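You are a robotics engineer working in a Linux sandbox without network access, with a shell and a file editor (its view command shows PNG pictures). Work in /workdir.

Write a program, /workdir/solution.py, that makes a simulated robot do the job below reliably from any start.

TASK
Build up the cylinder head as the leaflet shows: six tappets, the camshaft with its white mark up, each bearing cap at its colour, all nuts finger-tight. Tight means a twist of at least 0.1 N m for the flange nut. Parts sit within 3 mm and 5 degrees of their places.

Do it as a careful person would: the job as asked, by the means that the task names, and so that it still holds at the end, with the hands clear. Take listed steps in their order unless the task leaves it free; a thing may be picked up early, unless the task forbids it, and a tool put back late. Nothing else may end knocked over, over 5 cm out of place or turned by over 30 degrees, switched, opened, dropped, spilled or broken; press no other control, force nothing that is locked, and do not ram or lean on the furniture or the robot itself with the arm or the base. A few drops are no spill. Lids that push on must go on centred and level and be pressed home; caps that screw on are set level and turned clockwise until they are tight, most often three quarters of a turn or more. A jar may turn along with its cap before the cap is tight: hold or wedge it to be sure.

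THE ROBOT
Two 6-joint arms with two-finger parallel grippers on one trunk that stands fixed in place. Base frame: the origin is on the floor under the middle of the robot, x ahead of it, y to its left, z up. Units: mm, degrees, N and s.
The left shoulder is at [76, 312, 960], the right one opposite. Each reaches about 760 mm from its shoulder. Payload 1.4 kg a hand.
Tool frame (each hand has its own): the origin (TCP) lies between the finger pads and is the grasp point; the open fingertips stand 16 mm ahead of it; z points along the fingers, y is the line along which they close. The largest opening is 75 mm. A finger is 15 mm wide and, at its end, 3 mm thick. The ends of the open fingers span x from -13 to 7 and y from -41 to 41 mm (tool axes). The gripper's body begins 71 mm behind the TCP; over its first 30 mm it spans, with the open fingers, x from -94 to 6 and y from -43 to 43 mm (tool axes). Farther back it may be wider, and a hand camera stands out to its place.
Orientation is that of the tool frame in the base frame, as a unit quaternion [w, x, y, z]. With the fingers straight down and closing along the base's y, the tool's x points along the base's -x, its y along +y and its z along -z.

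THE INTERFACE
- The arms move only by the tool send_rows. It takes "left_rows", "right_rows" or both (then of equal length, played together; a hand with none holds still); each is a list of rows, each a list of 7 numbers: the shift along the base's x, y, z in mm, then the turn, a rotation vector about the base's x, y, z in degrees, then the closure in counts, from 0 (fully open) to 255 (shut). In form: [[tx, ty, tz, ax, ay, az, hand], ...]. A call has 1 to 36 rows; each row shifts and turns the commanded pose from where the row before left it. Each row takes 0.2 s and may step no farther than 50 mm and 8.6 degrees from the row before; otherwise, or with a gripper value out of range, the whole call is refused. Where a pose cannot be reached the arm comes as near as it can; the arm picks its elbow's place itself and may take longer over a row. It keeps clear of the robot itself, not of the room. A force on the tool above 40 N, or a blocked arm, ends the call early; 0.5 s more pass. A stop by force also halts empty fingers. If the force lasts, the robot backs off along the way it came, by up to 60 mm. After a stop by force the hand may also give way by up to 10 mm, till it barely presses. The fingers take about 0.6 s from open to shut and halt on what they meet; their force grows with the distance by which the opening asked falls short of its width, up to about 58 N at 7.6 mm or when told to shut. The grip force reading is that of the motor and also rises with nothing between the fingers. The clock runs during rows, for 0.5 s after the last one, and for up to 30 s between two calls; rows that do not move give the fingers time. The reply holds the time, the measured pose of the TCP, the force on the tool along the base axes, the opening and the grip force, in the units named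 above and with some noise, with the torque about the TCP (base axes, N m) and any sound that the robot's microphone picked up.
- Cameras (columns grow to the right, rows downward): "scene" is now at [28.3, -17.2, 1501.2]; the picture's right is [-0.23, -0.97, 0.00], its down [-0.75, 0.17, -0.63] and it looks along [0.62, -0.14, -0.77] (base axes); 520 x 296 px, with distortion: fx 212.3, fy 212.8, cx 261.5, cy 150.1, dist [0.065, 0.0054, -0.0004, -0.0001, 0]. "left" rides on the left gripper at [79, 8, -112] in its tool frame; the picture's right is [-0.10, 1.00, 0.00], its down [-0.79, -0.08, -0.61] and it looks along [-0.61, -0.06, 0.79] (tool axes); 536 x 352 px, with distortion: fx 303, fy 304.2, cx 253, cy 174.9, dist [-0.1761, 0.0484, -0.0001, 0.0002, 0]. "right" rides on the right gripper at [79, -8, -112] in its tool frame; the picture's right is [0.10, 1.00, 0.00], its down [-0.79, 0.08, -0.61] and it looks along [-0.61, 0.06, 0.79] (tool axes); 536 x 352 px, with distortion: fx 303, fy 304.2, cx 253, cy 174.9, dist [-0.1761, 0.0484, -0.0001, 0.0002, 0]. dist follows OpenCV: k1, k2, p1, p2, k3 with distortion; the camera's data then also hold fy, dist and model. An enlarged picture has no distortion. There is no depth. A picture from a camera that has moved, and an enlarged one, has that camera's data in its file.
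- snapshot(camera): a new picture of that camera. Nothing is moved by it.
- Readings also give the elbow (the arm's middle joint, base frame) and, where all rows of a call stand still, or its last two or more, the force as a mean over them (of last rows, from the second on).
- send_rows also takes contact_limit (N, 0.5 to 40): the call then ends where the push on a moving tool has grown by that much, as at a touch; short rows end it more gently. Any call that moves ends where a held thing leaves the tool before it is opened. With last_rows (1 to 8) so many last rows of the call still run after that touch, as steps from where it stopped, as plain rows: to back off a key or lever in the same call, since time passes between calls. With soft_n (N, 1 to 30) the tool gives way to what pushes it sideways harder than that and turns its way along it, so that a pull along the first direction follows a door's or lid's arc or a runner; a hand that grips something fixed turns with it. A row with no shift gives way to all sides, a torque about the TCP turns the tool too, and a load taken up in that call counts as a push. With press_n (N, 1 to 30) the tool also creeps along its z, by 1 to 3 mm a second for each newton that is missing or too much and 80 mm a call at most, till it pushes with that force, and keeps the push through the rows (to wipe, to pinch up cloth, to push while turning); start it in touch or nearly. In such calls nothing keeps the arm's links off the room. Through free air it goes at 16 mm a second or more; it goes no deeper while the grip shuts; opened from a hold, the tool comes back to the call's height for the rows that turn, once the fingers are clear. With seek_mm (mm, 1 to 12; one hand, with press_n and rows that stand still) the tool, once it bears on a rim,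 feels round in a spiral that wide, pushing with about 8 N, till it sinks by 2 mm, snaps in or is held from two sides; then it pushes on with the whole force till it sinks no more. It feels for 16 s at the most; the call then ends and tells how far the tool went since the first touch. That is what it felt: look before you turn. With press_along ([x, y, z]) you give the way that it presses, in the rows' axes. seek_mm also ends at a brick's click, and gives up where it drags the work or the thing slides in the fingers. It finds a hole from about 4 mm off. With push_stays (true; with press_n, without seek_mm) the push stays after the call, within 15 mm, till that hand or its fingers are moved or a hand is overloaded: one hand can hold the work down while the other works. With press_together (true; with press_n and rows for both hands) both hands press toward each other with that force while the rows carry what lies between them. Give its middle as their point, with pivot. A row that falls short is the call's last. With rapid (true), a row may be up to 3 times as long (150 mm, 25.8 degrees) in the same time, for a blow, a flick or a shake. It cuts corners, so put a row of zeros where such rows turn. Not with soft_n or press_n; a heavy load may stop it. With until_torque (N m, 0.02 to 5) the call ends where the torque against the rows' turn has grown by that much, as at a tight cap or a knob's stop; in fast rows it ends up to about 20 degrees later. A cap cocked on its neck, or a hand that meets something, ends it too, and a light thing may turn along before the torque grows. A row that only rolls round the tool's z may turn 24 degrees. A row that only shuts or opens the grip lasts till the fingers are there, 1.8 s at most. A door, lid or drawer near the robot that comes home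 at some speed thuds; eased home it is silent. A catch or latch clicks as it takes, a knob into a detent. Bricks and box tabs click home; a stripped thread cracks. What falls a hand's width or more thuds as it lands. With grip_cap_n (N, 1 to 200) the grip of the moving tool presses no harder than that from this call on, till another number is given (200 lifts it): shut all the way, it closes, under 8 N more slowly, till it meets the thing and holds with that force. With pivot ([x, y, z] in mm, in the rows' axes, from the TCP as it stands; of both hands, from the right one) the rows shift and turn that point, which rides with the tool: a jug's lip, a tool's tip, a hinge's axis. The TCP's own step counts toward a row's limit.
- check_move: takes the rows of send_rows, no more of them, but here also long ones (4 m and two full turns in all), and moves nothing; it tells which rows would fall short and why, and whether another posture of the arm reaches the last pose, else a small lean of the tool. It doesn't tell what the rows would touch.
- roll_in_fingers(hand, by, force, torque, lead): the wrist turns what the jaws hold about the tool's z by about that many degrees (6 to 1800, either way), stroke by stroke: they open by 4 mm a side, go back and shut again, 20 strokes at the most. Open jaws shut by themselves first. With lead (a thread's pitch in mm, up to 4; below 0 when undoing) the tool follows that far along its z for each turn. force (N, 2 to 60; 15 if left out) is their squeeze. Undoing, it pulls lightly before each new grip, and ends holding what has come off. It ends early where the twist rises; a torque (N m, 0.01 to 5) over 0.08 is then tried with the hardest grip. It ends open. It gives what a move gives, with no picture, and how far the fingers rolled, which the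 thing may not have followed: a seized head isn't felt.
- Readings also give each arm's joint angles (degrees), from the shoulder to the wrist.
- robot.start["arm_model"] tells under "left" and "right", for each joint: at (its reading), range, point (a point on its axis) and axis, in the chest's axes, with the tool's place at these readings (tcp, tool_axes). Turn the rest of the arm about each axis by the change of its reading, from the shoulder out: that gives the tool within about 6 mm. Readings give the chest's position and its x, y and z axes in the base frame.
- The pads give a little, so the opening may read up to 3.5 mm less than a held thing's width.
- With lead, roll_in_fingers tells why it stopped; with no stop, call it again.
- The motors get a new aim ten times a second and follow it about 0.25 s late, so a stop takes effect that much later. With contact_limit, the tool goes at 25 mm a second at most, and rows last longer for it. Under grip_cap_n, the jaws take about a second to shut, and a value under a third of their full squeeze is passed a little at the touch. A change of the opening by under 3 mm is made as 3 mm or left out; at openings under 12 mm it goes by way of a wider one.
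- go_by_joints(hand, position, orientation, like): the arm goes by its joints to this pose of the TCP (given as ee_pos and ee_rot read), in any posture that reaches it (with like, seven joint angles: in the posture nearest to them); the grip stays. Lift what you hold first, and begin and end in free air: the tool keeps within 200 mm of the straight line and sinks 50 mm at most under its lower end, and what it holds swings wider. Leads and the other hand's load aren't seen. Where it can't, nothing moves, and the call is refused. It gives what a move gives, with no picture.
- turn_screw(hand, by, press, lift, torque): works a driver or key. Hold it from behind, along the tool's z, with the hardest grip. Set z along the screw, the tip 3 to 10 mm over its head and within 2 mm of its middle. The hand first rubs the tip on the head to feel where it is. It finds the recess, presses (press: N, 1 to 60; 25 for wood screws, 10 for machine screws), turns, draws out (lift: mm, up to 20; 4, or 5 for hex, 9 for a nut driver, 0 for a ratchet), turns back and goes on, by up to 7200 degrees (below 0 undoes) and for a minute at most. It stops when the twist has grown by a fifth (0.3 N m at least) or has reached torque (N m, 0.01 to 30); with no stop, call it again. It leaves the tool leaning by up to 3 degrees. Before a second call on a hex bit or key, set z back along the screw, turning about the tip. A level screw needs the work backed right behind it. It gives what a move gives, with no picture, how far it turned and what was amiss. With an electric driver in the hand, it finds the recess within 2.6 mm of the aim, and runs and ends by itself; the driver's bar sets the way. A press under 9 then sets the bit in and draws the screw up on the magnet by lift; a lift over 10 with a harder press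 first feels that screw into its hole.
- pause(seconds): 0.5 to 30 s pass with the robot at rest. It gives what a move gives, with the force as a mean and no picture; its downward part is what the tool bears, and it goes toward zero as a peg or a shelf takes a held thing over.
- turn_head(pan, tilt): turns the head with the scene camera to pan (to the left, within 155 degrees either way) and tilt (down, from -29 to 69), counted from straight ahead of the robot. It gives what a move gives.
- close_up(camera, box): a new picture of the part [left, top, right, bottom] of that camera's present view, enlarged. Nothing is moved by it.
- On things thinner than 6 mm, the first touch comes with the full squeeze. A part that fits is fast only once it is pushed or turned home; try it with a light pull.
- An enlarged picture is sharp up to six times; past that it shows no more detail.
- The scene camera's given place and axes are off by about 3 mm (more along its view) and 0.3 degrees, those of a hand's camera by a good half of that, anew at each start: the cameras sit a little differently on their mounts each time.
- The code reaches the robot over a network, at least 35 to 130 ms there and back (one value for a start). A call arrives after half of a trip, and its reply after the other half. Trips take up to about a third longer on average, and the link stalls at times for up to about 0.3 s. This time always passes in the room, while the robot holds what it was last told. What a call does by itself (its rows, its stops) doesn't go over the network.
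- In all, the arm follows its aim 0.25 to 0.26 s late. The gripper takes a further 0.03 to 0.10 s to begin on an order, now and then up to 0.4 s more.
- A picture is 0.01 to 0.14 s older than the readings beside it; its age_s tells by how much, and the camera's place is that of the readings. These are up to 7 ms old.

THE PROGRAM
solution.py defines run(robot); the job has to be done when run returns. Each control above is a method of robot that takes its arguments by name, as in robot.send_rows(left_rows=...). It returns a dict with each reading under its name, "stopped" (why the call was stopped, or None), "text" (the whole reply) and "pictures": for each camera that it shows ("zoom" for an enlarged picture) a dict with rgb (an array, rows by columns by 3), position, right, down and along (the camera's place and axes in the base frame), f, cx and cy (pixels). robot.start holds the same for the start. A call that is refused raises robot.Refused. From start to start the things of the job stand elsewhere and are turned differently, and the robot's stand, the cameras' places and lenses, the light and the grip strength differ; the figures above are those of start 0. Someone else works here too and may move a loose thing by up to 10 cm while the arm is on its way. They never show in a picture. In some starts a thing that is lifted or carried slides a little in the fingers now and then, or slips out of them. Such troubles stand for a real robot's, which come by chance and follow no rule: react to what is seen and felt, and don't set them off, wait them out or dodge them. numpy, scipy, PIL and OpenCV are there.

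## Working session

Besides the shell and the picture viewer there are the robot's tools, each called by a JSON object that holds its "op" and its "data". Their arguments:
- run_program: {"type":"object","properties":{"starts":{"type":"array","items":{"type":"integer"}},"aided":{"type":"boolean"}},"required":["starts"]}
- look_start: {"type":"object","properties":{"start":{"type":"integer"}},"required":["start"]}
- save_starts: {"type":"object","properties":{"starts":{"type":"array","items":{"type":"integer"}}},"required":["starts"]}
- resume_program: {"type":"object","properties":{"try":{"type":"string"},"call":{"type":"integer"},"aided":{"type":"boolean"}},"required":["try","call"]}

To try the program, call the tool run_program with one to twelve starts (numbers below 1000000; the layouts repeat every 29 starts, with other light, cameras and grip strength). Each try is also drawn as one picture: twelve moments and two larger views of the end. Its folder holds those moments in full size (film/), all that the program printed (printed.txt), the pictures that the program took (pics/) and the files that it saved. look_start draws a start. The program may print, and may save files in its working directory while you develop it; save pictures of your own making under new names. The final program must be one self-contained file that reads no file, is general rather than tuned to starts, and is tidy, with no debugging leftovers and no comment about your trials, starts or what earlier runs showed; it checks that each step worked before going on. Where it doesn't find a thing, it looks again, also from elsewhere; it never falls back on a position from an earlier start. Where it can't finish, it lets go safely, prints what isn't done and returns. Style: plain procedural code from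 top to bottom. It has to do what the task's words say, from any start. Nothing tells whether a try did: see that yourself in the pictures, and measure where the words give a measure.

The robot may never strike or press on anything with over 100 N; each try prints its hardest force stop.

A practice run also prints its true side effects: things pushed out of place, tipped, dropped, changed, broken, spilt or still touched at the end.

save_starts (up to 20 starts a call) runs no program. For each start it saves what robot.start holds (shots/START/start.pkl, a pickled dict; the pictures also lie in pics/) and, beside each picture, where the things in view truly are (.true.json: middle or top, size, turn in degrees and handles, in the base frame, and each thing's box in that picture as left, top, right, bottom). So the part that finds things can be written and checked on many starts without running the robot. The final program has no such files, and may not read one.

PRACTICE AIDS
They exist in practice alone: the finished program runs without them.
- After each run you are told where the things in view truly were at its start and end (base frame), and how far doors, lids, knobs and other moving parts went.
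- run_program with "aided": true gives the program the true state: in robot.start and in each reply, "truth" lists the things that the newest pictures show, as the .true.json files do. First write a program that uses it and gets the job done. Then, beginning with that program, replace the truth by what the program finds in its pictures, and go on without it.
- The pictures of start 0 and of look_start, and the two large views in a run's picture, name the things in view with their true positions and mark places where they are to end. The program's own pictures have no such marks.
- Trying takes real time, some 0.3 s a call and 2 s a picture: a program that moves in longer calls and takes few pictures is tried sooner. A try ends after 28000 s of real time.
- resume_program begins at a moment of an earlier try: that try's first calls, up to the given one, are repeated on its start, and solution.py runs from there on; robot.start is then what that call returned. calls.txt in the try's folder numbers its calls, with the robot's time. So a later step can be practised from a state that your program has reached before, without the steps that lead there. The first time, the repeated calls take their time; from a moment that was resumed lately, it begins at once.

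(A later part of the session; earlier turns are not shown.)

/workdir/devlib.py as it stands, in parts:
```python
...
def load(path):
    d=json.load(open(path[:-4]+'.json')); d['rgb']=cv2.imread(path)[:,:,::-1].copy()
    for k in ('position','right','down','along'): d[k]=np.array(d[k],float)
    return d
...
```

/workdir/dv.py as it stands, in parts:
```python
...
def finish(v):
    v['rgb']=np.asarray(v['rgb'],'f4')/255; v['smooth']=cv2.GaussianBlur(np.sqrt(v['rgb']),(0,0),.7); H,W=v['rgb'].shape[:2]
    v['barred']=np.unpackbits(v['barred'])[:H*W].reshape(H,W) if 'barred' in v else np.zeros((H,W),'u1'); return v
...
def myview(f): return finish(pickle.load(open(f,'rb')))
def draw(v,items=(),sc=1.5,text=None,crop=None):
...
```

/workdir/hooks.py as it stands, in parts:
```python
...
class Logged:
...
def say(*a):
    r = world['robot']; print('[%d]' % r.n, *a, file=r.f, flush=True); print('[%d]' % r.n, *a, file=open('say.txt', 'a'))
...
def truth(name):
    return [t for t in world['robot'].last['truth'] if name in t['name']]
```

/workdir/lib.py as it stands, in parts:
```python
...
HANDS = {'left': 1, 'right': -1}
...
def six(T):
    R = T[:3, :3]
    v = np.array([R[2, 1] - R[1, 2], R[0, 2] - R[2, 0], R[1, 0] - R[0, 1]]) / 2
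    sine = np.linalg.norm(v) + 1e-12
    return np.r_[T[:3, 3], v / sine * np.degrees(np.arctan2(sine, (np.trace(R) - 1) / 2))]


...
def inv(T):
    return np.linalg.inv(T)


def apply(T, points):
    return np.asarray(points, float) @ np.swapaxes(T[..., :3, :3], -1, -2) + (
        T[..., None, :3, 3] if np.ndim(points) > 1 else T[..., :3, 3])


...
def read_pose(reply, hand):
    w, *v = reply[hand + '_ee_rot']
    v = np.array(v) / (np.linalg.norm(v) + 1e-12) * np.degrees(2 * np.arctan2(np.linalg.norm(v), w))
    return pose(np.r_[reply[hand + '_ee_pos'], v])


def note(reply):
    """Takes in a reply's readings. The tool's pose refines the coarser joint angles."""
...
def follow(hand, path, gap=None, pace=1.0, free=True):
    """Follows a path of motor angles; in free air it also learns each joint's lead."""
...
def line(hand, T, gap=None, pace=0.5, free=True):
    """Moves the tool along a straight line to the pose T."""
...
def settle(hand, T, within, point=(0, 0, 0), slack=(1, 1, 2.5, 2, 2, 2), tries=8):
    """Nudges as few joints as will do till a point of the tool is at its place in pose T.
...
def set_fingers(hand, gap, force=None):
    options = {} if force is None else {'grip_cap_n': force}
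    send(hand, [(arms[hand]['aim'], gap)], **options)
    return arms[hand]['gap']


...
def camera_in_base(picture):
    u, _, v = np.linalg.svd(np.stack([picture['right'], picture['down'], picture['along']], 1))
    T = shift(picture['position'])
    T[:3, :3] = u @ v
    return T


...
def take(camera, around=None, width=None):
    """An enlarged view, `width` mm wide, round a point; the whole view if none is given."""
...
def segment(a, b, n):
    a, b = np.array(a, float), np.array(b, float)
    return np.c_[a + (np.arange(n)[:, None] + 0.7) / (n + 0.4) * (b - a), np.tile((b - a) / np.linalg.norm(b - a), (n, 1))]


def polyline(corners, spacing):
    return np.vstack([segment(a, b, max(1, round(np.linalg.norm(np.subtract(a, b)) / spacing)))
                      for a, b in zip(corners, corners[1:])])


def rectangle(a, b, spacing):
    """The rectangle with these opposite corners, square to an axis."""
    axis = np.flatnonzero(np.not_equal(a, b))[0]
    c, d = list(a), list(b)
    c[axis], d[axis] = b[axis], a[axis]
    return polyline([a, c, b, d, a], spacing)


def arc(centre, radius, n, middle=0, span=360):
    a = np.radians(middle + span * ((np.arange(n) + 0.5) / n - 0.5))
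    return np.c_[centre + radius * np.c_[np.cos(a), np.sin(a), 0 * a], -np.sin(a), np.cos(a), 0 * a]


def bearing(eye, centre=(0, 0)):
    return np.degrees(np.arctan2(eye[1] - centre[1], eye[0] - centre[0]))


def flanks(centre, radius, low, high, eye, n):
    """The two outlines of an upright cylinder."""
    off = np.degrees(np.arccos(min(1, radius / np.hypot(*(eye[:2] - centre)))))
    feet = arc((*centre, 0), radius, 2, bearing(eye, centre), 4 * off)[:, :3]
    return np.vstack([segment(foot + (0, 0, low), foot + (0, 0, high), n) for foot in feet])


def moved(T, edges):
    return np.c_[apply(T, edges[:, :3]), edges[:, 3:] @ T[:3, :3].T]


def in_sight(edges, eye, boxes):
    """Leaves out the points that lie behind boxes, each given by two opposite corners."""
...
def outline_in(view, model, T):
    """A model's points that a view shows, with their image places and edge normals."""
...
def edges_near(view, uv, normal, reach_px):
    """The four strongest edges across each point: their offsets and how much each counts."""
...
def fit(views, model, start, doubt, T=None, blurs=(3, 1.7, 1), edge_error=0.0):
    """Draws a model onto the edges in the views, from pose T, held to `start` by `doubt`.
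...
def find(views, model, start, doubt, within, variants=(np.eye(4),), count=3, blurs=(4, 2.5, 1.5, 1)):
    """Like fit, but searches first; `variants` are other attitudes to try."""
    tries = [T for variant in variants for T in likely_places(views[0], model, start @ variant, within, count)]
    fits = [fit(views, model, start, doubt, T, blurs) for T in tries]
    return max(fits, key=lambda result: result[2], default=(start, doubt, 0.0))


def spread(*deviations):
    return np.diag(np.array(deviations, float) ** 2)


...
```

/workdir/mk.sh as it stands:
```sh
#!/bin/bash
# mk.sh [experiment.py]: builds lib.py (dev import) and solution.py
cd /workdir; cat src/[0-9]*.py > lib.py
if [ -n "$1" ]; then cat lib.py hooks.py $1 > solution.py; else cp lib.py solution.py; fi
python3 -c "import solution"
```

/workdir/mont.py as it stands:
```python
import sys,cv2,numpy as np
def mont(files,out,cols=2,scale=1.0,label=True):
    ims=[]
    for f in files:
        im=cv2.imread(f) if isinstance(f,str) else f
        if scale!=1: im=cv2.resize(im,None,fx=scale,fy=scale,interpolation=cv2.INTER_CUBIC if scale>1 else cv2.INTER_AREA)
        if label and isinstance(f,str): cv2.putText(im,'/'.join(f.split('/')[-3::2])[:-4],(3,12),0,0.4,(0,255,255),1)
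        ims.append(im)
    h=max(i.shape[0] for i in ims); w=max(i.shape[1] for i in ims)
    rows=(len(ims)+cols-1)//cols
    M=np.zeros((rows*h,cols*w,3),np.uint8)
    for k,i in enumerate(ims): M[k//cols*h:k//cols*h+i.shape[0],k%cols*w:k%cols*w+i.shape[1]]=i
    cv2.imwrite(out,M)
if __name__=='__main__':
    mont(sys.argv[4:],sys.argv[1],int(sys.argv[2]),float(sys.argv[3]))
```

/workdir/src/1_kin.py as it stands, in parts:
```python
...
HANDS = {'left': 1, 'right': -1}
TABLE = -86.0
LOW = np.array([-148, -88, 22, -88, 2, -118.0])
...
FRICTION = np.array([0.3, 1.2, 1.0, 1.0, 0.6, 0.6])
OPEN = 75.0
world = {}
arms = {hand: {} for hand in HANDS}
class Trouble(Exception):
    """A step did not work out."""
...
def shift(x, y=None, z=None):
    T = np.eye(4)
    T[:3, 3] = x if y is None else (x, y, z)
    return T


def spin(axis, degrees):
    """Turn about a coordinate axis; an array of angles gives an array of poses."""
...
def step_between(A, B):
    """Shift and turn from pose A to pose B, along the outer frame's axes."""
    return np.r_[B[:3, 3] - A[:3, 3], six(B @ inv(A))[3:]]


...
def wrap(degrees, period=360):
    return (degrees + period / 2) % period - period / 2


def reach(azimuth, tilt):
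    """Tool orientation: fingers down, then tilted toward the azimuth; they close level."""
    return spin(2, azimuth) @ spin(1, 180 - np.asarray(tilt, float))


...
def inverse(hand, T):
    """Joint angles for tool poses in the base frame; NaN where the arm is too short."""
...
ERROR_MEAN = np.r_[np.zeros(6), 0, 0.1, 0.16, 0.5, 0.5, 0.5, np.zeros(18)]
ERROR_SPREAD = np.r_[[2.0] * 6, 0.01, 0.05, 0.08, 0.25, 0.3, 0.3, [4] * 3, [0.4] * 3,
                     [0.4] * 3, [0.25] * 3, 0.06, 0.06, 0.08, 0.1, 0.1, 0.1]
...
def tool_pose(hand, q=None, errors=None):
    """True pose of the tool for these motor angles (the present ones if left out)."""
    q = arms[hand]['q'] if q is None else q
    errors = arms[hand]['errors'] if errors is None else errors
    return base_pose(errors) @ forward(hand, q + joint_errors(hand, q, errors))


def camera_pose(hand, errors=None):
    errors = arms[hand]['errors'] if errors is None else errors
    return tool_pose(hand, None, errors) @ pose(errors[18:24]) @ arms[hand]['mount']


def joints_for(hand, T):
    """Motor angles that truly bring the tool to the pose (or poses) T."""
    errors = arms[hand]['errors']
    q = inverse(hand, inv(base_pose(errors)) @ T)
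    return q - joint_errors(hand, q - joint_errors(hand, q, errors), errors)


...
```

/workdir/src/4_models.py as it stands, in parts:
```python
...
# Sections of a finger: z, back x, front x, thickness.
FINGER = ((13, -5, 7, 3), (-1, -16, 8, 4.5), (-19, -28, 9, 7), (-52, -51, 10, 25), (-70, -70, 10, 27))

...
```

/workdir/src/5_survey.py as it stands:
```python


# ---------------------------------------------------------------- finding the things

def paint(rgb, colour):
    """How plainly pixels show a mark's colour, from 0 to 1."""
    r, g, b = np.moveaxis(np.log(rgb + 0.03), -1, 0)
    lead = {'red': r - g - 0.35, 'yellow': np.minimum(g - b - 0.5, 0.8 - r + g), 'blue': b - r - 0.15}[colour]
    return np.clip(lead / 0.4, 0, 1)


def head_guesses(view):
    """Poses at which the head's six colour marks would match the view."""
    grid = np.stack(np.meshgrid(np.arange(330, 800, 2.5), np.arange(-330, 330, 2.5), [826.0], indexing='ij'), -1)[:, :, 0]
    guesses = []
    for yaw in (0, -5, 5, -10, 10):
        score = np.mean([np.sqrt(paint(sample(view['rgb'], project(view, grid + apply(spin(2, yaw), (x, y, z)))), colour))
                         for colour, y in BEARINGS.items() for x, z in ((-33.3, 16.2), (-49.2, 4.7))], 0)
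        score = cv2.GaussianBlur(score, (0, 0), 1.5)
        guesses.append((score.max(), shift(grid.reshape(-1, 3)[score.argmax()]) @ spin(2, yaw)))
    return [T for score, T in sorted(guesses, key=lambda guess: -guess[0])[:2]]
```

View /workdir/tmp/m.png

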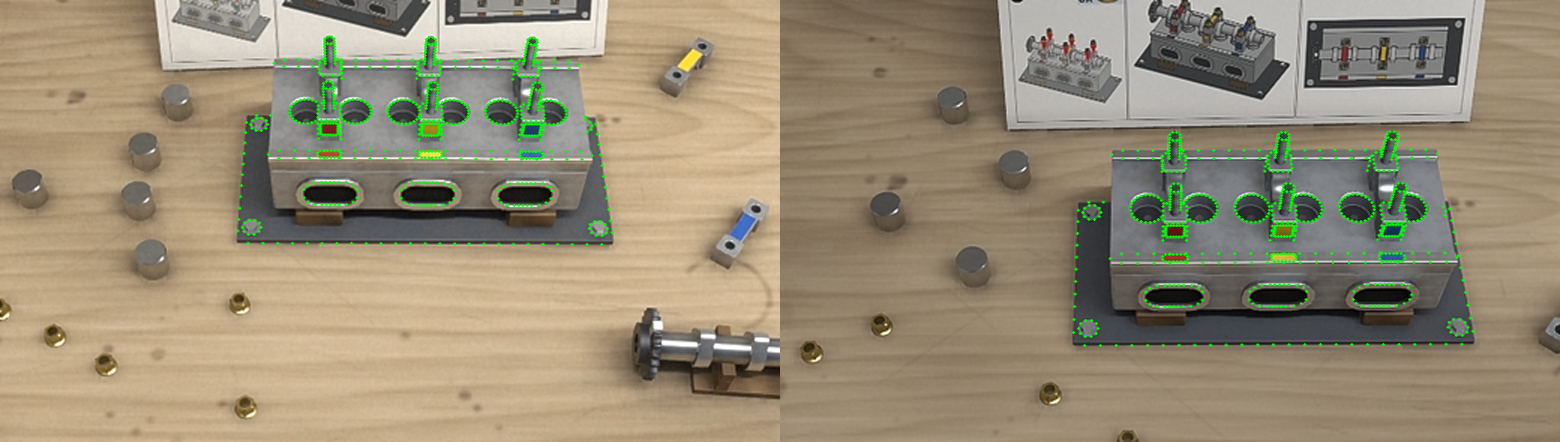

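```bash
cd /workdir; cat >> dv.py <<'E'
def bundle(items,make,g,doubt,stages=((2.5,1.5),(1.5,1),(1,),(1,),(1,)),reg=.05,fixed=()):
    """items: list of [views,start,T]; make(g,item)->model. Refines the params g."""
    keys=[k for k in g if k not in fixed]
    for blurs in stages:
        N=np.eye(len(keys))*reg; rhs=np.zeros(len(keys)); sups=[]
        for it in items:
            model=make(g,it); it[2],cov,sup=fit(it[0],model,it[1],doubt,it[2],blurs); T=it[2]; sups.append(sup); A=[];B=[];b=[];blur=blurs[-1]
            for v in it[0]:
                M=inv(v['pose'])@T; eye=inv(M)[:3,3]; E=model(eye); pts,uv,n=outline_in(v,model,T)
                if len(pts)<4: continue
                idx=np.abs(E[None,:,:3]-pts[:,None]).sum(2).argmin(1); dP=[]
                for k in keys:
                    E2=make({**g,k:g[k]+1e-4},it)(eye); dP.append((E2[idx,:3]-pts)/1e-4 if len(E2)==len(E) else 0*pts)
                off,w=edges_near(v,uv,n,int(2*blur+1.5)); vo=w*np.exp(-.5*(off/blur)**2); r=off[np.arange(len(off)),vo.argmax(1)]; sw=np.sqrt(vo.max(1))[:,None]/blur
                seen=apply(M,pts); sl=np.c_[n,-(n*seen[:,:2]).sum(1)/seen[:,2]]*v['f']/seen[:,2:]@M[:3,:3]
                A.append(np.c_[sl,np.radians(np.cross(pts,sl))]*sw); B.append(np.einsum('kij,ij->ik',np.clip(dP,-50,50),sl)*sw); b.append(r*sw[:,0])
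            if not A: continue
            L=np.linalg.cholesky(inv(doubt)).T
            A=np.vstack(A+[L]);B=np.vstack(B+[np.zeros((6,len(keys)))]);b=np.concatenate(b+[-L@six(inv(it[1])@T)]); Q=np.linalg.qr(A)[0]; B=B-Q@(Q.T@B); N+=B.T@B; rhs+=B.T@b
        for k,x in zip(keys,np.linalg.solve(N,rhs)): g[k]+=x
    print({k:round(float(x),2) for k,x in g.items()},'support',np.round(sups,2))
    return g
E
cat > tmp/a.py <<'E'
from dv import *
def rp(r,h): return read_pose(r,h)
def make(g,it):
    def model(eye):
        E=[]
        for s in (-1,1):
            Y=lambda y:s*(it[3]/2+y)
            E+=[segment((g['x0'],Y(g['t0']),g['z0']),(g['x1'],Y(g['t1']),-18),10),segment((g['x0'],Y(g['t0']),g['zt']),(g['x0'],Y(0),g['zt']),2),
                segment((g['x1'],Y(g['t1b']),-23),(g['x1'],Y(g['t2']),-45),6)]
            if it[3]>40: E+=[segment((g['x0'],Y(g['y0']),g['zt']),(-4,Y(g['y1']),g['zt']),4),segment((-6,Y(g['y2']),10),(-15,Y(g['y3']),-1),5)]
        return np.vstack(E)
    return model
g=dict(x0=6.4,t0=2.5,z0=11,x1=8,t1=6.5,zt=12.5,t1b=9,t2=21,y0=0,y1=0,y2=0,y3=0)
items=[]
for s in range(29):
    d=pickle.load(open(f'shots/{s}/start.pkl','rb'))
    for h in HANDS:
        p=d['pictures'][h]; K=np.array([[p['f'],0,p['cx']],[0,p['fy'],p['cy']],[0,0,1]]); K2=np.array([[450,0,268],[0,450,176],[0,0,1.]])
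        m=cv2.initUndistortRectifyMap(K,np.array(p['dist']),None,K2,(536,352),cv2.CV_32FC1)
        v=finish(dict(camera=h,f=450,centre=np.array([268,176.]),rgb=cv2.remap(p['rgb'],*m,cv2.INTER_CUBIC),pose=inv(rp(d,h))@camera_in_base(p)))
        it=[[v],np.eye(4),None,75]; it[2],_,sup=find([v],make(g,it),np.eye(4),spread(2,2,2,.2,.2,.2),6); items.append(it)
        if s<3: print(six(v['pose']),six(it[2]),sup)
g=bundle(items,make,g,spread(2,2,2,.2,.2,.2),fixed=('x1',))
S=np.array([six(it[2]) for it in items]); print(np.median(S[::2],0),np.median(S[1::2],0),S.std(0)); print(np.mean([six(it[0][0]['pose']) for it in items[::2]],0),np.std([six(it[0][0]['pose']) for it in items[::2]],0))
mont([draw(it[0][0],[(make(g,it),it[2])],1.5)[:330] for it in items[:4]],'tmp/m.png',2)
E
./py tmp/a.py
```

```text
[  78.87    8.07 -112.41  -28.38  -31.35   91.91] [-2.53  0.55  3.57  0.1   0.06 -0.06] 0.605637518081552
[  78.68   -7.5  -111.86  -30.69  -27.76   81.19] [0.58 0.99 3.17 0.01 0.1  0.03] 0.5992312968983922
[  78.87    7.8  -112.23  -28.36  -31.41   91.78] [ 1.08 -0.59  2.69  0.1   0.04 -0.06] 0.553810946789957
[  78.79   -8.54 -112.03  -30.58  -27.7    81.15] [ 0.77 -2.02  0.59  0.01  0.05 -0.01] 0.585602331773765
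[  79.21    8.01 -112.28  -28.51  -31.26   91.77] [-0.45  1.53  2.98  0.01  0.07  0.03] 0.46734157968798484
[  79.12   -6.81 -111.93  -30.51  -27.71   81.08] [ 0.93  0.8   5.06 -0.05  0.1  -0.  ] 0.6078571768743091
{'x0': 7.67, 't0': 2.04, 'z0': 12.2, 'x1': 8.0, 't1': 7.32, 'zt': 12.76, 't1b': 9.98, 't2': 20.12, 'y0': -0.66, 'y1': -0.62, 'y2': -0.53, 'y3': -0.68} support [0.68 0.64 0.67 0.65 0.53 0.72 0.6  0.63 0.63 0.72 0.65 0.68 0.75 0.74 0.7  0.69 0.72 0.65 0.64 0.54 
 0.69 0.67 0.71 0.69 0.68 0.63 0.68 0.59 0.64 0.61 0.62 0.72 0.57 0.65 0.65 0.68 0.75 0.72 0.61]
[-0.15 -0.08 -0.22  0.02  0.06 -0.01] [ 0.36 -0.28 -0.    0.03  0.08 -0.01] [1.53 1.14 1.8  0.05 0.03 0.05]
[  78.95    7.74 -112.19  -28.46  -31.36   91.78] [0.26 0.28 0.19 0.07 0.07 0.06]
```

View /workdir/tmp/m.png

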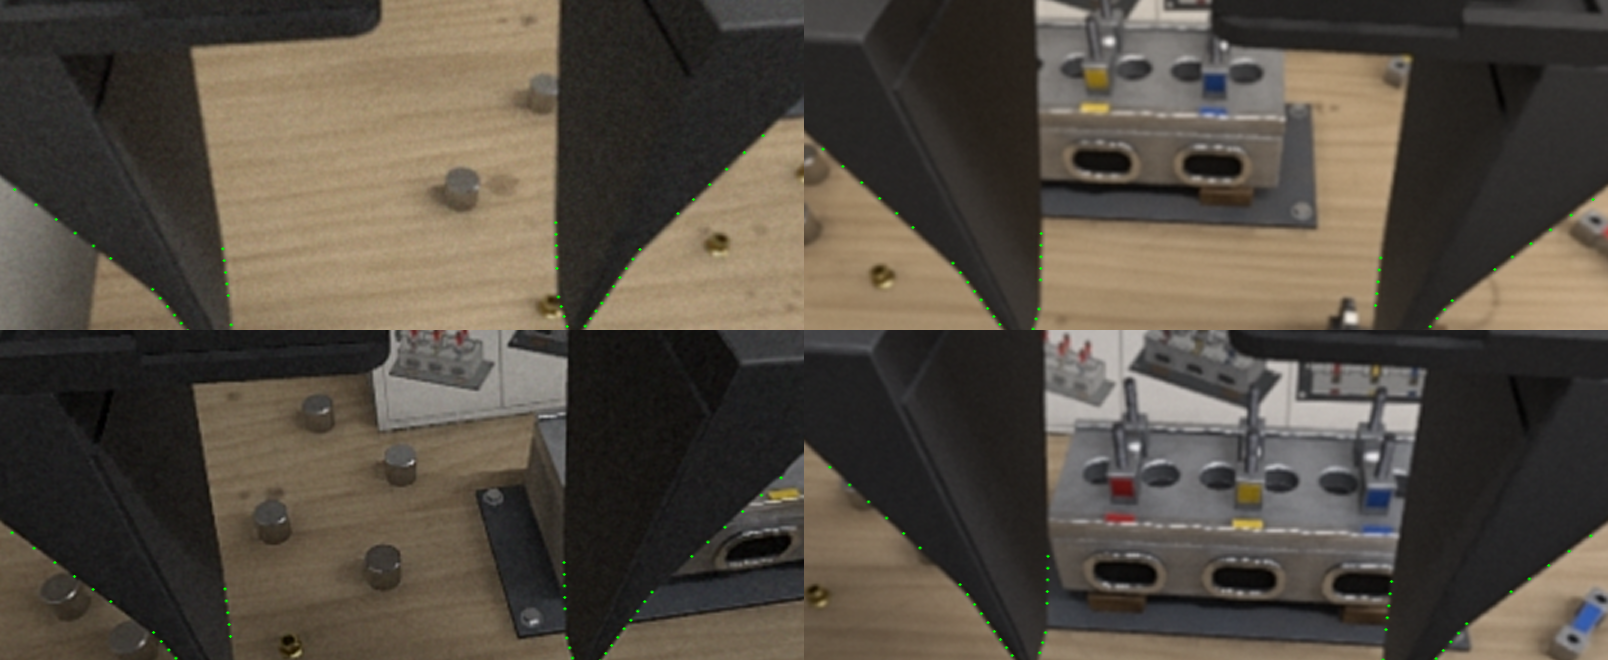

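```bash
cd /workdir; sed -i "s/fixed=('x1',))/fixed=('x1','y0','y1','z0'),stages=((2.5,1.5),)*3+((1.5,1),)*4+((1,),)*4)/; s/g=dict(x0=6.4,t0=2.5,z0=11,x1=8,t1=6.5,zt=12.5/g=dict(x0=6.4,t0=2.5,z0=14,x1=7,t1=7.5,zt=15/; s/(-4,Y(g\['y1'\])/(-5,Y(g['y1'])/; s/(-6,Y(g\['y2'\]),10),(-15,Y(g\['y3'\]),-1)/(-7.5,Y(g['y2']),12),(-16.5,Y(g['y3']),1)/" tmp/a.py; ./py tmp/a.py | tail -4
```

```text
{'x0': 6.37, 't0': 2.83, 'z0': 14.0, 'x1': 7.0, 't1': 8.26, 'zt': 14.93, 't1b': 11.42, 't2': 20.64, 'y0': 0.0, 'y1': 0.0, 'y2': 0.1, 'y3': -0.05} support [0.76 0.72 0.74 0.72 0.62 0.79 0.68 0.69 0.69 0.75 0.72 0.76 0.78 0.81 0.77 0.74 0.79 0.71 0.67 0.65 0.73 
 0.75 0.71 0.78 0.73 0.76 0.68 0.78 0.65 0.71 0.65 0.69 0.79 0.65 0.73 0.73 0.75 0.81 0.75 0.69]
[-0.14 -0.22 -0.2   0.03  0.03 -0.02] [ 0.42 -0.17 -0.    0.02 -0.01 -0.01] [1.55 1.13 1.83 0.07 0.06 0.05]
[  78.95    7.74 -112.19  -28.46  -31.36   91.78] [0.26 0.28 0.19 0.07 0.07 0.06]
```

```bash
cd /workdir; python3 - <<'E'
s=open('src/4_models.py').read()
s=s.replace("FINGER = ((13, -5, 7, 3), (-1, -16, 8, 4.5), (-19, -28, 9, 7), (-52, -51, 10, 25), (-70, -70, 10, 27))","FINGER = ((15, -5, 6.5, 3), (1, -16.5, 7, 5), (-18, -30, 7, 8.5), (-50, -53, 8, 23), (-70, -72, 8, 26))")
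s+='''

def fingers_model(eye):
    """The outline of the wide open fingers, in the tool's frame."""
    lines = (((6.37, 2.83, 14), (7, 8.26, -18), 14), ((7, 11.42, -23), (7, 20.64, -45), 8), ((6.37, 2.83, 14.93), (6.37, 0, 14.93), 3),
             ((6.37, 0, 14.93), (-5, 0, 14.93), 6), ((-7.5, 0.1, 12), (-16.5, -0.05, 1), 8))
    return np.vstack([segment(*((x, s * (OPEN / 2 + y), z) for x, y, z in (a, b)), n) for a, b, n in lines for s in (-1, 1)])


def tappet_model(eye):
    near = bearing(eye)
    return np.vstack([arc((0, 0, 23), 13, 24, near, 170), arc((0, 0, 24), 12.2, 20, near + 180, 160),
                      arc((0, 0, 0.6), 12.8, 16, near, 150), flanks((0, 0), 13, 2, 22, eye, 8)])


def nut_model(eye):
    near = bearing(eye)
    edges = [arc((0, 0, 11), 6.3, 24), arc((0, 0, 11), 4.3, 20), arc((0, 0, 0), 8.5, 20, near, 170)]
    for k in range(6):
        if abs(wrap(60 * k + 30 - near)) < 115:
            edges.append(moved(spin(2, 60 * k + 30), segment((7.5, 0, 3), (7.5, 0, 10), 5)))
        if abs(wrap(60 * k - near)) < 75:
            edges.append(moved(spin(2, 60 * k), segment((6.5, -3.75, 2.5), (6.5, 3.75, 2.5), 4)))
    return np.vstack(edges)


def cap_model(eye):
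    """A bearing cap, its length along x."""
    edges = [rectangle((-15, -6, 18), (15, 6, 18), 1.5)]
    for s in (-1, 1):
        edges += [polyline([(15 * s, -9, 18), (33 * s, -9, 18), (33 * s, 9, 18), (15 * s, 9, 18)], 2.5), arc((24 * s, 0, 18), 4.4, 16),
                  polyline([(15 * s, -9, 0), (33 * s, -9, 0), (33 * s, 9, 0), (15 * s, 9, 0)], 3),
                  moved(shift(0, 6 * s, 0) @ spin(0, 90), arc((0, 0, 0), 11.5, 10, 90, 170))]
        edges += [segment((33 * s, y, 0), (33 * s, y, 18), 5) for y in (-9, 9)]
    return in_sight(np.vstack(edges), eye, [(-33, -9, 0, -15, 9, 18), (15, -9, 0, 33, 9, 18), (-15, -6, 0, 15, 6, 18)])
'''
open('src/4_models.py','w').write(s)
s=open('src/5_survey.py').read()
s+='''

def wake(robot):
    world.update(robot=robot, base=np.eye(4), lenses=dict(robot.start['pictures']), fitted=[])
    for hand, arm in arms.items():
        arm.update(errors=ERROR_MEAN.copy(), doubt=np.diag(ERROR_SPREAD ** 2), load=0.0, asked=OPEN,
                   lead=np.array([-FRICTION, FRICTION]),
                   mount=inv(read_pose(robot.start, hand)) @ camera_in_base(robot.start['pictures'][hand]))
    note(robot.start)
    for arm in arms.values():
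        arm['aim'] = arm['q']


def parked(hand):
    return inverse(hand, shift(230, 500 * HANDS[hand], 1020) @ reach(0, 0))


def find_head():
    """Finds the head with the scene camera and makes its frame the world's."""
    note(world['robot'].turn_head(pan=0, tilt=57))
    take('scene')
    for guess in head_guesses(take('scene', (540, 0, 830), 900)):
        T, _, support = find([take('scene', guess[:3, 3] - (0, 0, 20), 400)], head_model, guess, spread(10, 10, 6, 0.3, 0.3, 4), 12)
        if support > 0.45:
            world['base'] = inv(T)
            world['scene'] = inv(T) @ world['scene']
            return
    raise Trouble('the cylinder head is not in sight')


def find_fingers(hand):
    """Sets the hand camera's mount by where the open fingers show in its picture."""
    view = take(hand, apply(tool_pose(hand), (5, 0, 5)), 130)
    view['barred'][:] = 0
    T, _, support = find([view], fingers_model, view['tool'], spread(2.5, 2.5, 2.5, 0.1, 0.1, 0.1), 6)
    if support > 0.5:
        arms[hand]['mount'] = inv(T) @ view['tool'] @ arms[hand]['mount']
    return support > 0.5


def sight_head(hand, views, within=0):
    """Refines an arm's errors from views of the head, all taken where the arm now stands."""
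    arm = arms[hand]
    camera = camera_pose(hand)
    J = np.array([six(camera @ inv(camera_pose(hand, arm['errors'] + d))) for d in 0.01 * np.eye(30)]).T / 0.01
    doubt = J @ arm['doubt'] @ J.T
    if within:
        rolls = [camera @ spin(2, a) @ inv(camera) for a in ((0, -3, 3, -6, 6) if within > 20 else (0,))]
        T, left, support = find(views, head_model, np.eye(4), doubt, within, rolls)
    else:
        T, left, support = fit(views, head_model, np.eye(4), doubt, blurs=(5, 3, 1.7, 1), edge_error=0.6)
    if support < 0.4:
        return support
    gain, truly = arm['doubt'] @ J.T @ inv(doubt), inv(T) @ camera
    for _ in range(3):
        arm['errors'] = arm['errors'] + gain @ six(camera_pose(hand) @ inv(truly))
    arm['doubt'] = arm['doubt'] - gain @ (doubt - left) @ gain.T
    for view in views:
        view.update(pose=camera_pose(hand), tool=tool_pose(hand))
    return support
'''
open('src/5_survey.py','w').write(s)
E
sed -i 's/^TABLE = -86.0/TABLE = -89.0/' src/1_kin.py
cat > exp_a.py <<'E'
def go(h, T, gap=None): follow(h, [joints_for(h, T)], gap)
def sight(h, within=0, extra=()):
    T0 = tool_pose(h); vs = [take(h)] + list(extra); s = sight_head(h, vs, within); say('sight', round(s, 2), step_between(T0, tool_pose(h))); return vs
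def begin(robot):
    wake(Logged(robot))
    for h in HANDS: follow(h, [parked(h)])
    find_head(); say('head', six(inv(world['base'])))
    for h in HANDS: say('fingers', find_fingers(h), six(arms[h]['mount']))
def run(robot):
    begin(robot); h = 'left'; r = world['robot']
    take('scene'); taps = [apply(world['base'], t['centre']) for t in truth('tappet')]; say(taps)
    world['tag'] = 'head'
    go(h, shift(-70, 70, 110) @ reach(-25, 15)); sight(h, 45)
    go(h, shift(-40, 60, 80) @ reach(-60, 15)); sight(h, 10)
    go(h, shift(-50, 0, 80) @ reach(-10, 25)); sight(h, 6)
    taps.sort(key=lambda p: abs(p[0] + 90))
    for p, y, az, tilt in zip(taps, (100, 60, 20), (-60, -15, -65), (15, 15, 20)):
        world['tag'] = 'tappet'; P = shift(p[0], p[1], TABLE); grasp = shift(0, 0, 29) @ reach(0, tilt); G = P @ spin(2, -20) @ grasp
        go(h, shift(0, 0, 150) @ G, 55); line(h, shift(0, 0, 35) @ G)
        v = take(h, P[:3, 3] + (0, 0, 12), 90); T, cov, s = find([v], tappet_model, P, spread(5, 5, 3, .1, .1, .1), 10); say('part', six(inv(P) @ T), s)
        G = shift(T[:3, 3]) @ spin(2, -20) @ grasp; line(h, G); say('settle', settle(h, G, 1, slack=(1, 1, 1, 2, 2, 2)))
        v = take(h, T[:3, 3] + (0, 0, 12), 70); T2, cov, s = find([v], tappet_model, T, spread(2, 2, 2, .1, .1, .1), 3); say('part', six(inv(T) @ T2), s)
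        say('gap', set_fingers(h, 0, 25)); held = inv(tool_pose(h)) @ T2; line(h, shift(0, 0, 50) @ G); world['tag'] = 'held'
        v = take(h, apply(tool_pose(h) @ held, (0, 0, 12)), 70); T3, cov, s = find([v], tappet_model, tool_pose(h) @ held, spread(2, 2, 2, 1, 1, .1), 3); say('held', six(inv(tool_pose(h) @ held) @ T3), s, (inv(tool_pose(h)) @ T3)[:3, 3])
        held = inv(tool_pose(h)) @ T3; line(h, shift(0, 0, 170) @ G)
        B = shift(0, y, 0) @ spin(2, az + 20) @ inv(held); tip = held[:3, 3]
        go(h, shift(0, 0, 70) @ B); line(h, shift(0, 0, 18) @ B); world['tag'] = 'hover'
        sight(h, 0, [take(h, (0, y, 12), 90)])
        line(h, shift(0, 0, 3) @ B); say('settle', settle(h, shift(0, 0, 3) @ B, .5, tip))
        sight(h, 0, [take(h, (0, y, 12), 70)]); say('settle', settle(h, shift(0, 0, 3) @ B, .5, tip))
        for k in range(2):
            follow(h, [arms[h]['q'] + [0, .7, 0, 0, 0, 0]], free=False); say('push', six(tool_pose(h) @ held), arms[h]['force'], arms[h]['aim'] - arms[h]['q']); take(h, (0, y, 8), 70)
        set_fingers(h, 32); take(h, (0, y, 8), 70); line(h, shift(0, 0, 60) @ tool_pose(h)); take(h, (0, y, 0), 70)
    follow(h, [parked(h)]); take('scene', (0, 0, 0), 300)
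E
./mk.sh exp_a.py
```

```text
(no output)
```

{"op": "run_program", "data": {"starts": [2], "aided": true}}

```text
start 2: the program crashed; ended at 123 s after 145 calls; force stops 0; side effects: none; picture: runs/009_start2/film.png
truly, at the start (base frame, mm): bucket tappet middle [380.0, 216.0, 752.0], turned -10.0 degrees; bucket tappet middle [391.0, 313.0, 752.0], turned -40.0 degrees; bucket tappet middle [323.0, 373.0, 752.0], turned 35.0 degrees; bucket tappet middle [429.0, 257.0, 752.0], turned -99.0 degrees; bucket tappet middle [588.0, 260.0, 752.0], turned 17.0 degrees; bucket tappet middle [505.0, 313.0, 752.0], turned 106.0 degrees; camshaft middle [266.0, -230.0, 775.0], turned -97.0 degrees; red-marked bearing cap middle [459.0, -261.0, 749.0], turned -144.0 degrees; yellow-marked bearing cap middle [611.0, -363.0, 749.0], turned 130.0 degrees; blue-marked bearing cap middle [535.0, -219.0, 749.0], turned 164.0 degrees; flange nut middle [278.0, 191.0, 745.0], turned -119.0 degrees; flange nut middle [270.0, 261.0, 745.0], turned -46.0 degrees; flange nut middle [250.0, 357.0, 745.0], turned 82.0 degrees; flange nut middle [237.0, 129.0, 745.0], turned -69.0 degrees; flange nut middle [328.0, 210.0, 745.0], turned 6.0 degrees; flange nut middle [302.0, 312.0, 745.0], turned -121.0 degrees
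truly, at the end (base frame, mm): bucket tappet middle [475.0, 57.0, 837.0], turned -28.0 degrees; bucket tappet middle [476.0, 100.0, 840.0], turned -90.0 degrees; bucket tappet middle [323.0, 373.0, 752.0], turned 35.0 degrees; bucket tappet middle [472.0, 20.0, 837.0], turned -163.0 degrees; bucket tappet middle [588.0, 260.0, 752.0], turned 17.0 degrees; bucket tappet middle [505.0, 313.0, 752.0], turned 106.0 degrees; camshaft middle [266.0, -230.0, 775.0], turned -97.0 degrees; red-marked bearing cap middle [459.0, -261.0, 749.0], turned -144.0 degrees; yellow-marked bearing cap middle [611.0, -363.0, 749.0], turned 130.0 degrees; blue-marked bearing cap middle [535.0, -219.0, 749.0], turned 164.0 degrees; flange nut middle [278.0, 191.0, 745.0], turned -119.0 degrees; flange nut middle [270.0, 261.0, 745.0], turned -46.0 degrees; flange nut middle [250.0, 357.0, 745.0], turned 82.0 degrees; flange nut middle [237.0, 129.0, 745.0], turned -69.0 degrees; flange nut middle [328.0, 210.0, 745.0], turned 6.0 degrees; flange nut middle [302.0, 312.0, 745.0], turned -121.0 degrees
Traceback (most recent call last):
  File "solution.py", line 719, in run
    follow(h, [parked(h)]); take('scene', (0, 0, 0), 300)
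    ~~~~~~^^^^^^^^^^^^^^^^
  File "solution.py", line 266, in follow
    send(hand, [(q, gap) for q in with_lead(hand, path)], pace)
    ~~~~^^^^^^^^^^^^^^^^^^^^^^^^^^^^^^^^^^^^^^^^^^^^^^^^^^^^^^^
  File "solution.py", line 242, in send
    raise Trouble('the %s arm was stopped: %s' % (hand, reply['stopped'] or 'out of reach'))
<run_path>.Trouble: the left arm was stopped: out of reach
```

```bash
cd /workdir; cut -c1-200 runs/009_start2/say.txt; tail -3 runs/009_start2/log.txt | cut -c1-600; ls runs/009_start2/my | tr '\n' ' '
```

```text
[6] head [478.8    0.01 832.87   0.04  -0.19  -0.34]
[7] fingers True [  80.02    6.51 -113.02  -28.49  -31.28   91.72]
[8] fingers True [  78.47   -7.82 -114.91  -30.49  -27.68   81.1 ]
[9] [array([-100.35,  215.35,  -80.68]), array([-89.92, 312.41, -80.78]), array([-158.28,  372.01,  -80.59]), array([-51.59, 256.64, -80.87]), array([107.39, 260.58, -81.41]), array([ 24.07, 313.09, -
[11] sight 0.56 [ 4.6  -1.22 12.6  -1.54 -1.11  1.05]
[13] sight 0.57 [ 0.22  0.43  0.58  0.23 -0.15  0.  ]
[15] sight 0.58 [ 1.83  1.93 -0.85  0.01 -0.06  0.54]
[18] part [-0.05  0.61  0.34  0.05 -0.03 -0.  ] 0.47659784646999737
[24] settle [ 0.21 -0.52  0.58  0.05  0.15  0.47]
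[25] part [ 2.11  0.39  0.42  0.09 -0.08  0.  ] 0.4790373678576481
[26] gap 24.9
[28] held [-0.03 -0.57 -0.21  0.12 -0.28 -0.  ] 0.5640997681006039 [ 4.95 -0.01 27.84]
[33] sight 0.46 [ 2.32 -2.28  1.28 -0.29 -0.21 -0.08]
[35] settle [-0.19 -0.24 -0.24  0.02  0.09 -0.37]
[37] sight 0.53 [-1.28  0.76 -1.02  0.26  0.33  0.07]
[45] settle [-0.08 -0.24 -0.12  0.45 -0.18  0.37]
[46] push [  0.16 100.76  -0.94  -0.39   0.48 -40.54] [-6.2  0.9  0.7] [-0.22  1.65 -0.73  0.39 -0.35  0.23]
[48] push [  0.16 100.47  -1.27  -0.37   0.84 -40.54] [-5.6  2.1  2. ] [-0.29  1.91 -0.32 -0.12 -0.33 -0.02]
[56] part [ 4.96 -1.03 -0.97  0.01 -0.03  0.  ] 0.42935131131688425
[60] settle [-0.15 -0.2  -0.72  0.09  0.01 -0.13]
[61] part [ 1.66 -0.21  0.92  0.01 -0.08  0.  ] 0.4821584526588367
[62] gap 24.8
[64] held [ 0.77  0.11  0.13 -0.09 -0.39  0.  ] 0.5430990715861206 [10.11  0.04 27.68]
[69] sight 0.53 [ 0.23  1.78  1.2   0.03 -0.14  0.08]
[78] settle [ 0.08  1.24  1.31 -1.11 -0.53  0.75]
[80] sight 0.54 [-0.25 -0.58 -0.08 -0.06  0.03 -0.07]
[88] settle [ 0.53  1.66  0.48 -0.84 -0.71  0.44]
[89] push [-1.87 58.27 -1.75  1.03  1.21  4.28] [-5.2  3.8  6.3] [-0.    3.31 -0.12  0.27  0.46  0.05]
[91] push [-1.9  58.19 -1.98  1.09  1.32  4.27] [-5.1  2.5  6.8] [ 0.02  3.69  0.12  0.07  0.26 -0.17]
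[99] part [ 4.12 -2.78 -0.97  0.02 -0.03  0.  ] 0.4578542297522059
[108] settle [-2.4   0.15  0.05 -0.11  0.25  0.11]
[109] part [ 1.21  0.91  0.81  0.05 -0.04  0.  ] 0.5344137097535144
[110] gap 24.8
[112] held [ 0.49 -0.75 -0.06  0.43 -0.3  -0.  ] 0.5499691809093895 [11.41  0.24 26.06]
[117] sight 0.47 [-2.04  0.01 -2.47  0.16  0.47 -0.04]
[126] settle [ 0.85  0.   -4.35 -0.85 -1.14  0.24]
[128] sight 0.53 [ 1.29  2.21  0.28  0.18 -0.03  0.26]
[136] settle [-3.85  0.97  1.28 -0.65 -2.16 -0.61]
[137] push [  4.29  19.13   1.52  -0.26   2.24 -44.44] [-0.1  1.4  2.3] [ 0.2   5.19 -1.06 -2.77 -0.07 -0.72]
[139] push [  4.28  19.13   1.35  -0.26   2.26 -44.44] [-3.4  3.3  2.3] [ 0.15  5.19 -1.05 -2.85 -0.11 -0.81]
143 send_rows {'left_rows': 5} t 119.1 ([488.0, 13.6, 929.2], [-6.9, 3.8, -1.7], [0.02, -0.08, 0.01], 31.6, 0.0) []
144 close_up {'camera': 'left', 'box': [181, 0, 295, 75]} t None 
145 send_rows {'left_rows': 17} t 123.1 ([248.3, 509.0, 1037.6], [2.6, 1.3, 2.0], [-0.01, -0.06, 0.02], 31.6, 0.1) []
0004.pkl 0005.pkl 0006.pkl 0007.pkl 0008.pkl 0009.pkl 0011.pkl 0013.pkl 0015.pkl 0018.pkl 0025.pkl 0028.pkl 0032.pkl 0033.pkl 0036.pkl 0037.pkl 0047.pkl 0049.pkl 0051.pkl 0053.pkl 0056.pkl 0061.pkl 0064.pkl 0068.pkl 0069.pkl 0079.pkl 0080.pkl 0090.pkl 0092.pkl 0094.pkl 0096.pkl 0099.pkl 0109.pkl 0112.pkl 0116.pkl 0117.pkl 0127.pkl 0128.pkl 0138.pkl 0140.pkl 0142.pkl 0144.pkl 
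```

```bash
cd /workdir; cat > tmp/a.py <<'E'
from dv import *
mont([draw(myview('runs/009_start2/my/%04d.pkl'%n),[(head_model,np.eye(4))] if n in (33,37) else [],.75,n) for n in (18,25,28,33,37,36,47,49,51,53,80,90,96,128,138,9)],'tmp/m.png',4)
E
./py tmp/a.py; sed -n '66,92p;118,137p' runs/009_start2/log.txt | grep send | cut -c1-170
```

```text
50 send_rows {'left_rows': 1} t 44.4 ([479.0, 102.3, 858.6], [0.4, -0.5, 0.4], [0.01, -0.04, 0.01], 31.9, 0.1) []
52 send_rows {'left_rows': 4} t 45.8 ([479.6, 104.2, 909.2], [0.5, -0.4, -2.0], [0.0, -0.05, -0.01], 31.8, 0.1) []
54 send_rows {'left_rows': 6} t 47.7 ([379.3, 214.4, 921.9], [3.2, -1.7, 0.6], [-0.03, 0.07, -0.07], 54.8, 0.1) []
55 send_rows {'left_rows': 6} t 49.5 ([372.1, 217.5, 799.1], [0.0, 0.1, 1.5], [-0.02, 0.05, -0.02], 54.8, 0.0) []
57 send_rows {'left_rows': 2} t 50.5 ([378.0, 214.7, 767.7], [-0.2, -0.3, 1.7], [0.0, 0.02, 0.04], 54.8, 0.1) []
58 send_rows {'left_rows': 1} t 51.3 ([383.6, 214.7, 768.9], [-1.8, -0.1, -0.4], [-0.04, 0.07, -0.04], 54.8, 0.0) []
59 send_rows {'left_rows': 1} t 52.1 ([375.9, 216.8, 768.6], [-2.0, 0.7, -0.6], [-0.06, -0.01, -0.01], 54.8, 0.1) []
60 send_rows {'left_rows': 1} t 52.9 ([380.0, 216.0, 769.2], [-1.3, -0.3, -1.1], [0.01, 0.02, 0.01], 54.8, 0.0) []
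62 send_rows {'left_rows': 1, 'grip_cap_n': 25} t 55.3 ([384.3, 214.9, 770.0], [-1.7, 0.1, 0.5], [0.02, -0.02, 0.02], 24.8, 21.2) []
63 send_rows {'left_rows': 3} t 56.5 ([389.8, 212.7, 821.8], [0.1, 0.4, -1.8], [-0.04, -0.01, -0.03], 24.8, 20.8) []
65 send_rows {'left_rows': 6} t 58.4 ([386.8, 215.0, 944.2], [0.0, -0.3, -2.1], [0.0, -0.07, 0.0], 24.8, 20.2) []
66 send_rows {'left_rows': 5} t 60.0 ([478.0, 65.1, 928.7], [-5.6, 3.2, -2.7], [0.01, -0.02, -0.08], 24.8, 20.7) []
67 send_rows {'left_rows': 3} t 61.1 ([475.8, 64.4, 884.8], [1.1, -0.6, 10.3], [0.08, 0.06, -0.02], 24.8, 21.0) []
91 send_rows {'left_rows': 1} t 76.9 ([477.3, 55.3, 857.5], [-5.1, 2.5, 6.8], [0.04, -0.08, 0.01], 24.6, 26.3) []
93 send_rows {'left_rows': 1} t 78.0 ([474.1, 50.8, 847.8], [-4.7, 2.2, 5.3], [-0.07, 0.01, 0.01], 31.5, 0.1) []
95 send_rows {'left_rows': 5} t 79.6 ([475.7, 48.9, 902.8], [-6.9, 3.7, -1.1], [-0.03, -0.01, 0.02], 31.6, 0.1) []
97 send_rows {'left_rows': 6} t 81.5 ([420.1, 261.5, 916.9], [2.5, 0.8, 1.2], [-0.02, 0.06, 0.05], 54.6, 0.0) []
98 send_rows {'left_rows': 6} t 83.3 ([419.6, 254.9, 792.0], [0.8, -0.2, 1.5], [0.04, 0.05, 0.01], 54.6, 0.1) []
100 send_rows {'left_rows': 2} t 84.4 ([423.8, 257.4, 764.0], [0.6, 0.2, 2.4], [-0.02, 0.0, -0.01], 54.6, 0.1) []
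101 send_rows {'left_rows': 1} t 85.2 ([430.1, 255.0, 766.1], [-0.2, 0.6, -2.0], [0.04, 0.02, 0.01], 54.6, 0.0) []
102 send_rows {'left_rows': 1} t 86.0 ([425.3, 256.1, 767.6], [-1.0, -0.3, -1.9], [-0.03, -0.07, -0.04], 54.6, 0.0) []
103 send_rows {'left_rows': 1} t 86.8 ([429.6, 254.8, 767.9], [-1.6, 0.3, 0.4], [0.04, 0.04, 0.04], 54.6, 0.2) []
104 send_rows {'left_rows': 1} t 87.5 ([428.0, 255.0, 768.4], [-0.2, 0.2, -3.3], [-0.01, -0.04, 0.02], 54.6, 0.1) []
105 send_rows {'left_rows': 1} t 88.3 ([430.8, 254.7, 770.2], [-2.8, 1.2, 0.4], [-0.01, 0.05, 0.01], 54.6, 0.0) []
106 send_rows {'left_rows': 1} t 89.1 ([429.3, 255.2, 770.1], [-1.2, 0.7, 0.2], [-0.02, -0.04, -0.01], 54.6, 0.0) []
107 send_rows {'left_rows': 1} t 89.9 ([428.1, 255.1, 768.3], [-2.9, 0.8, 0.4], [-0.01, -0.03, -0.03], 54.6, 0.1) []
```

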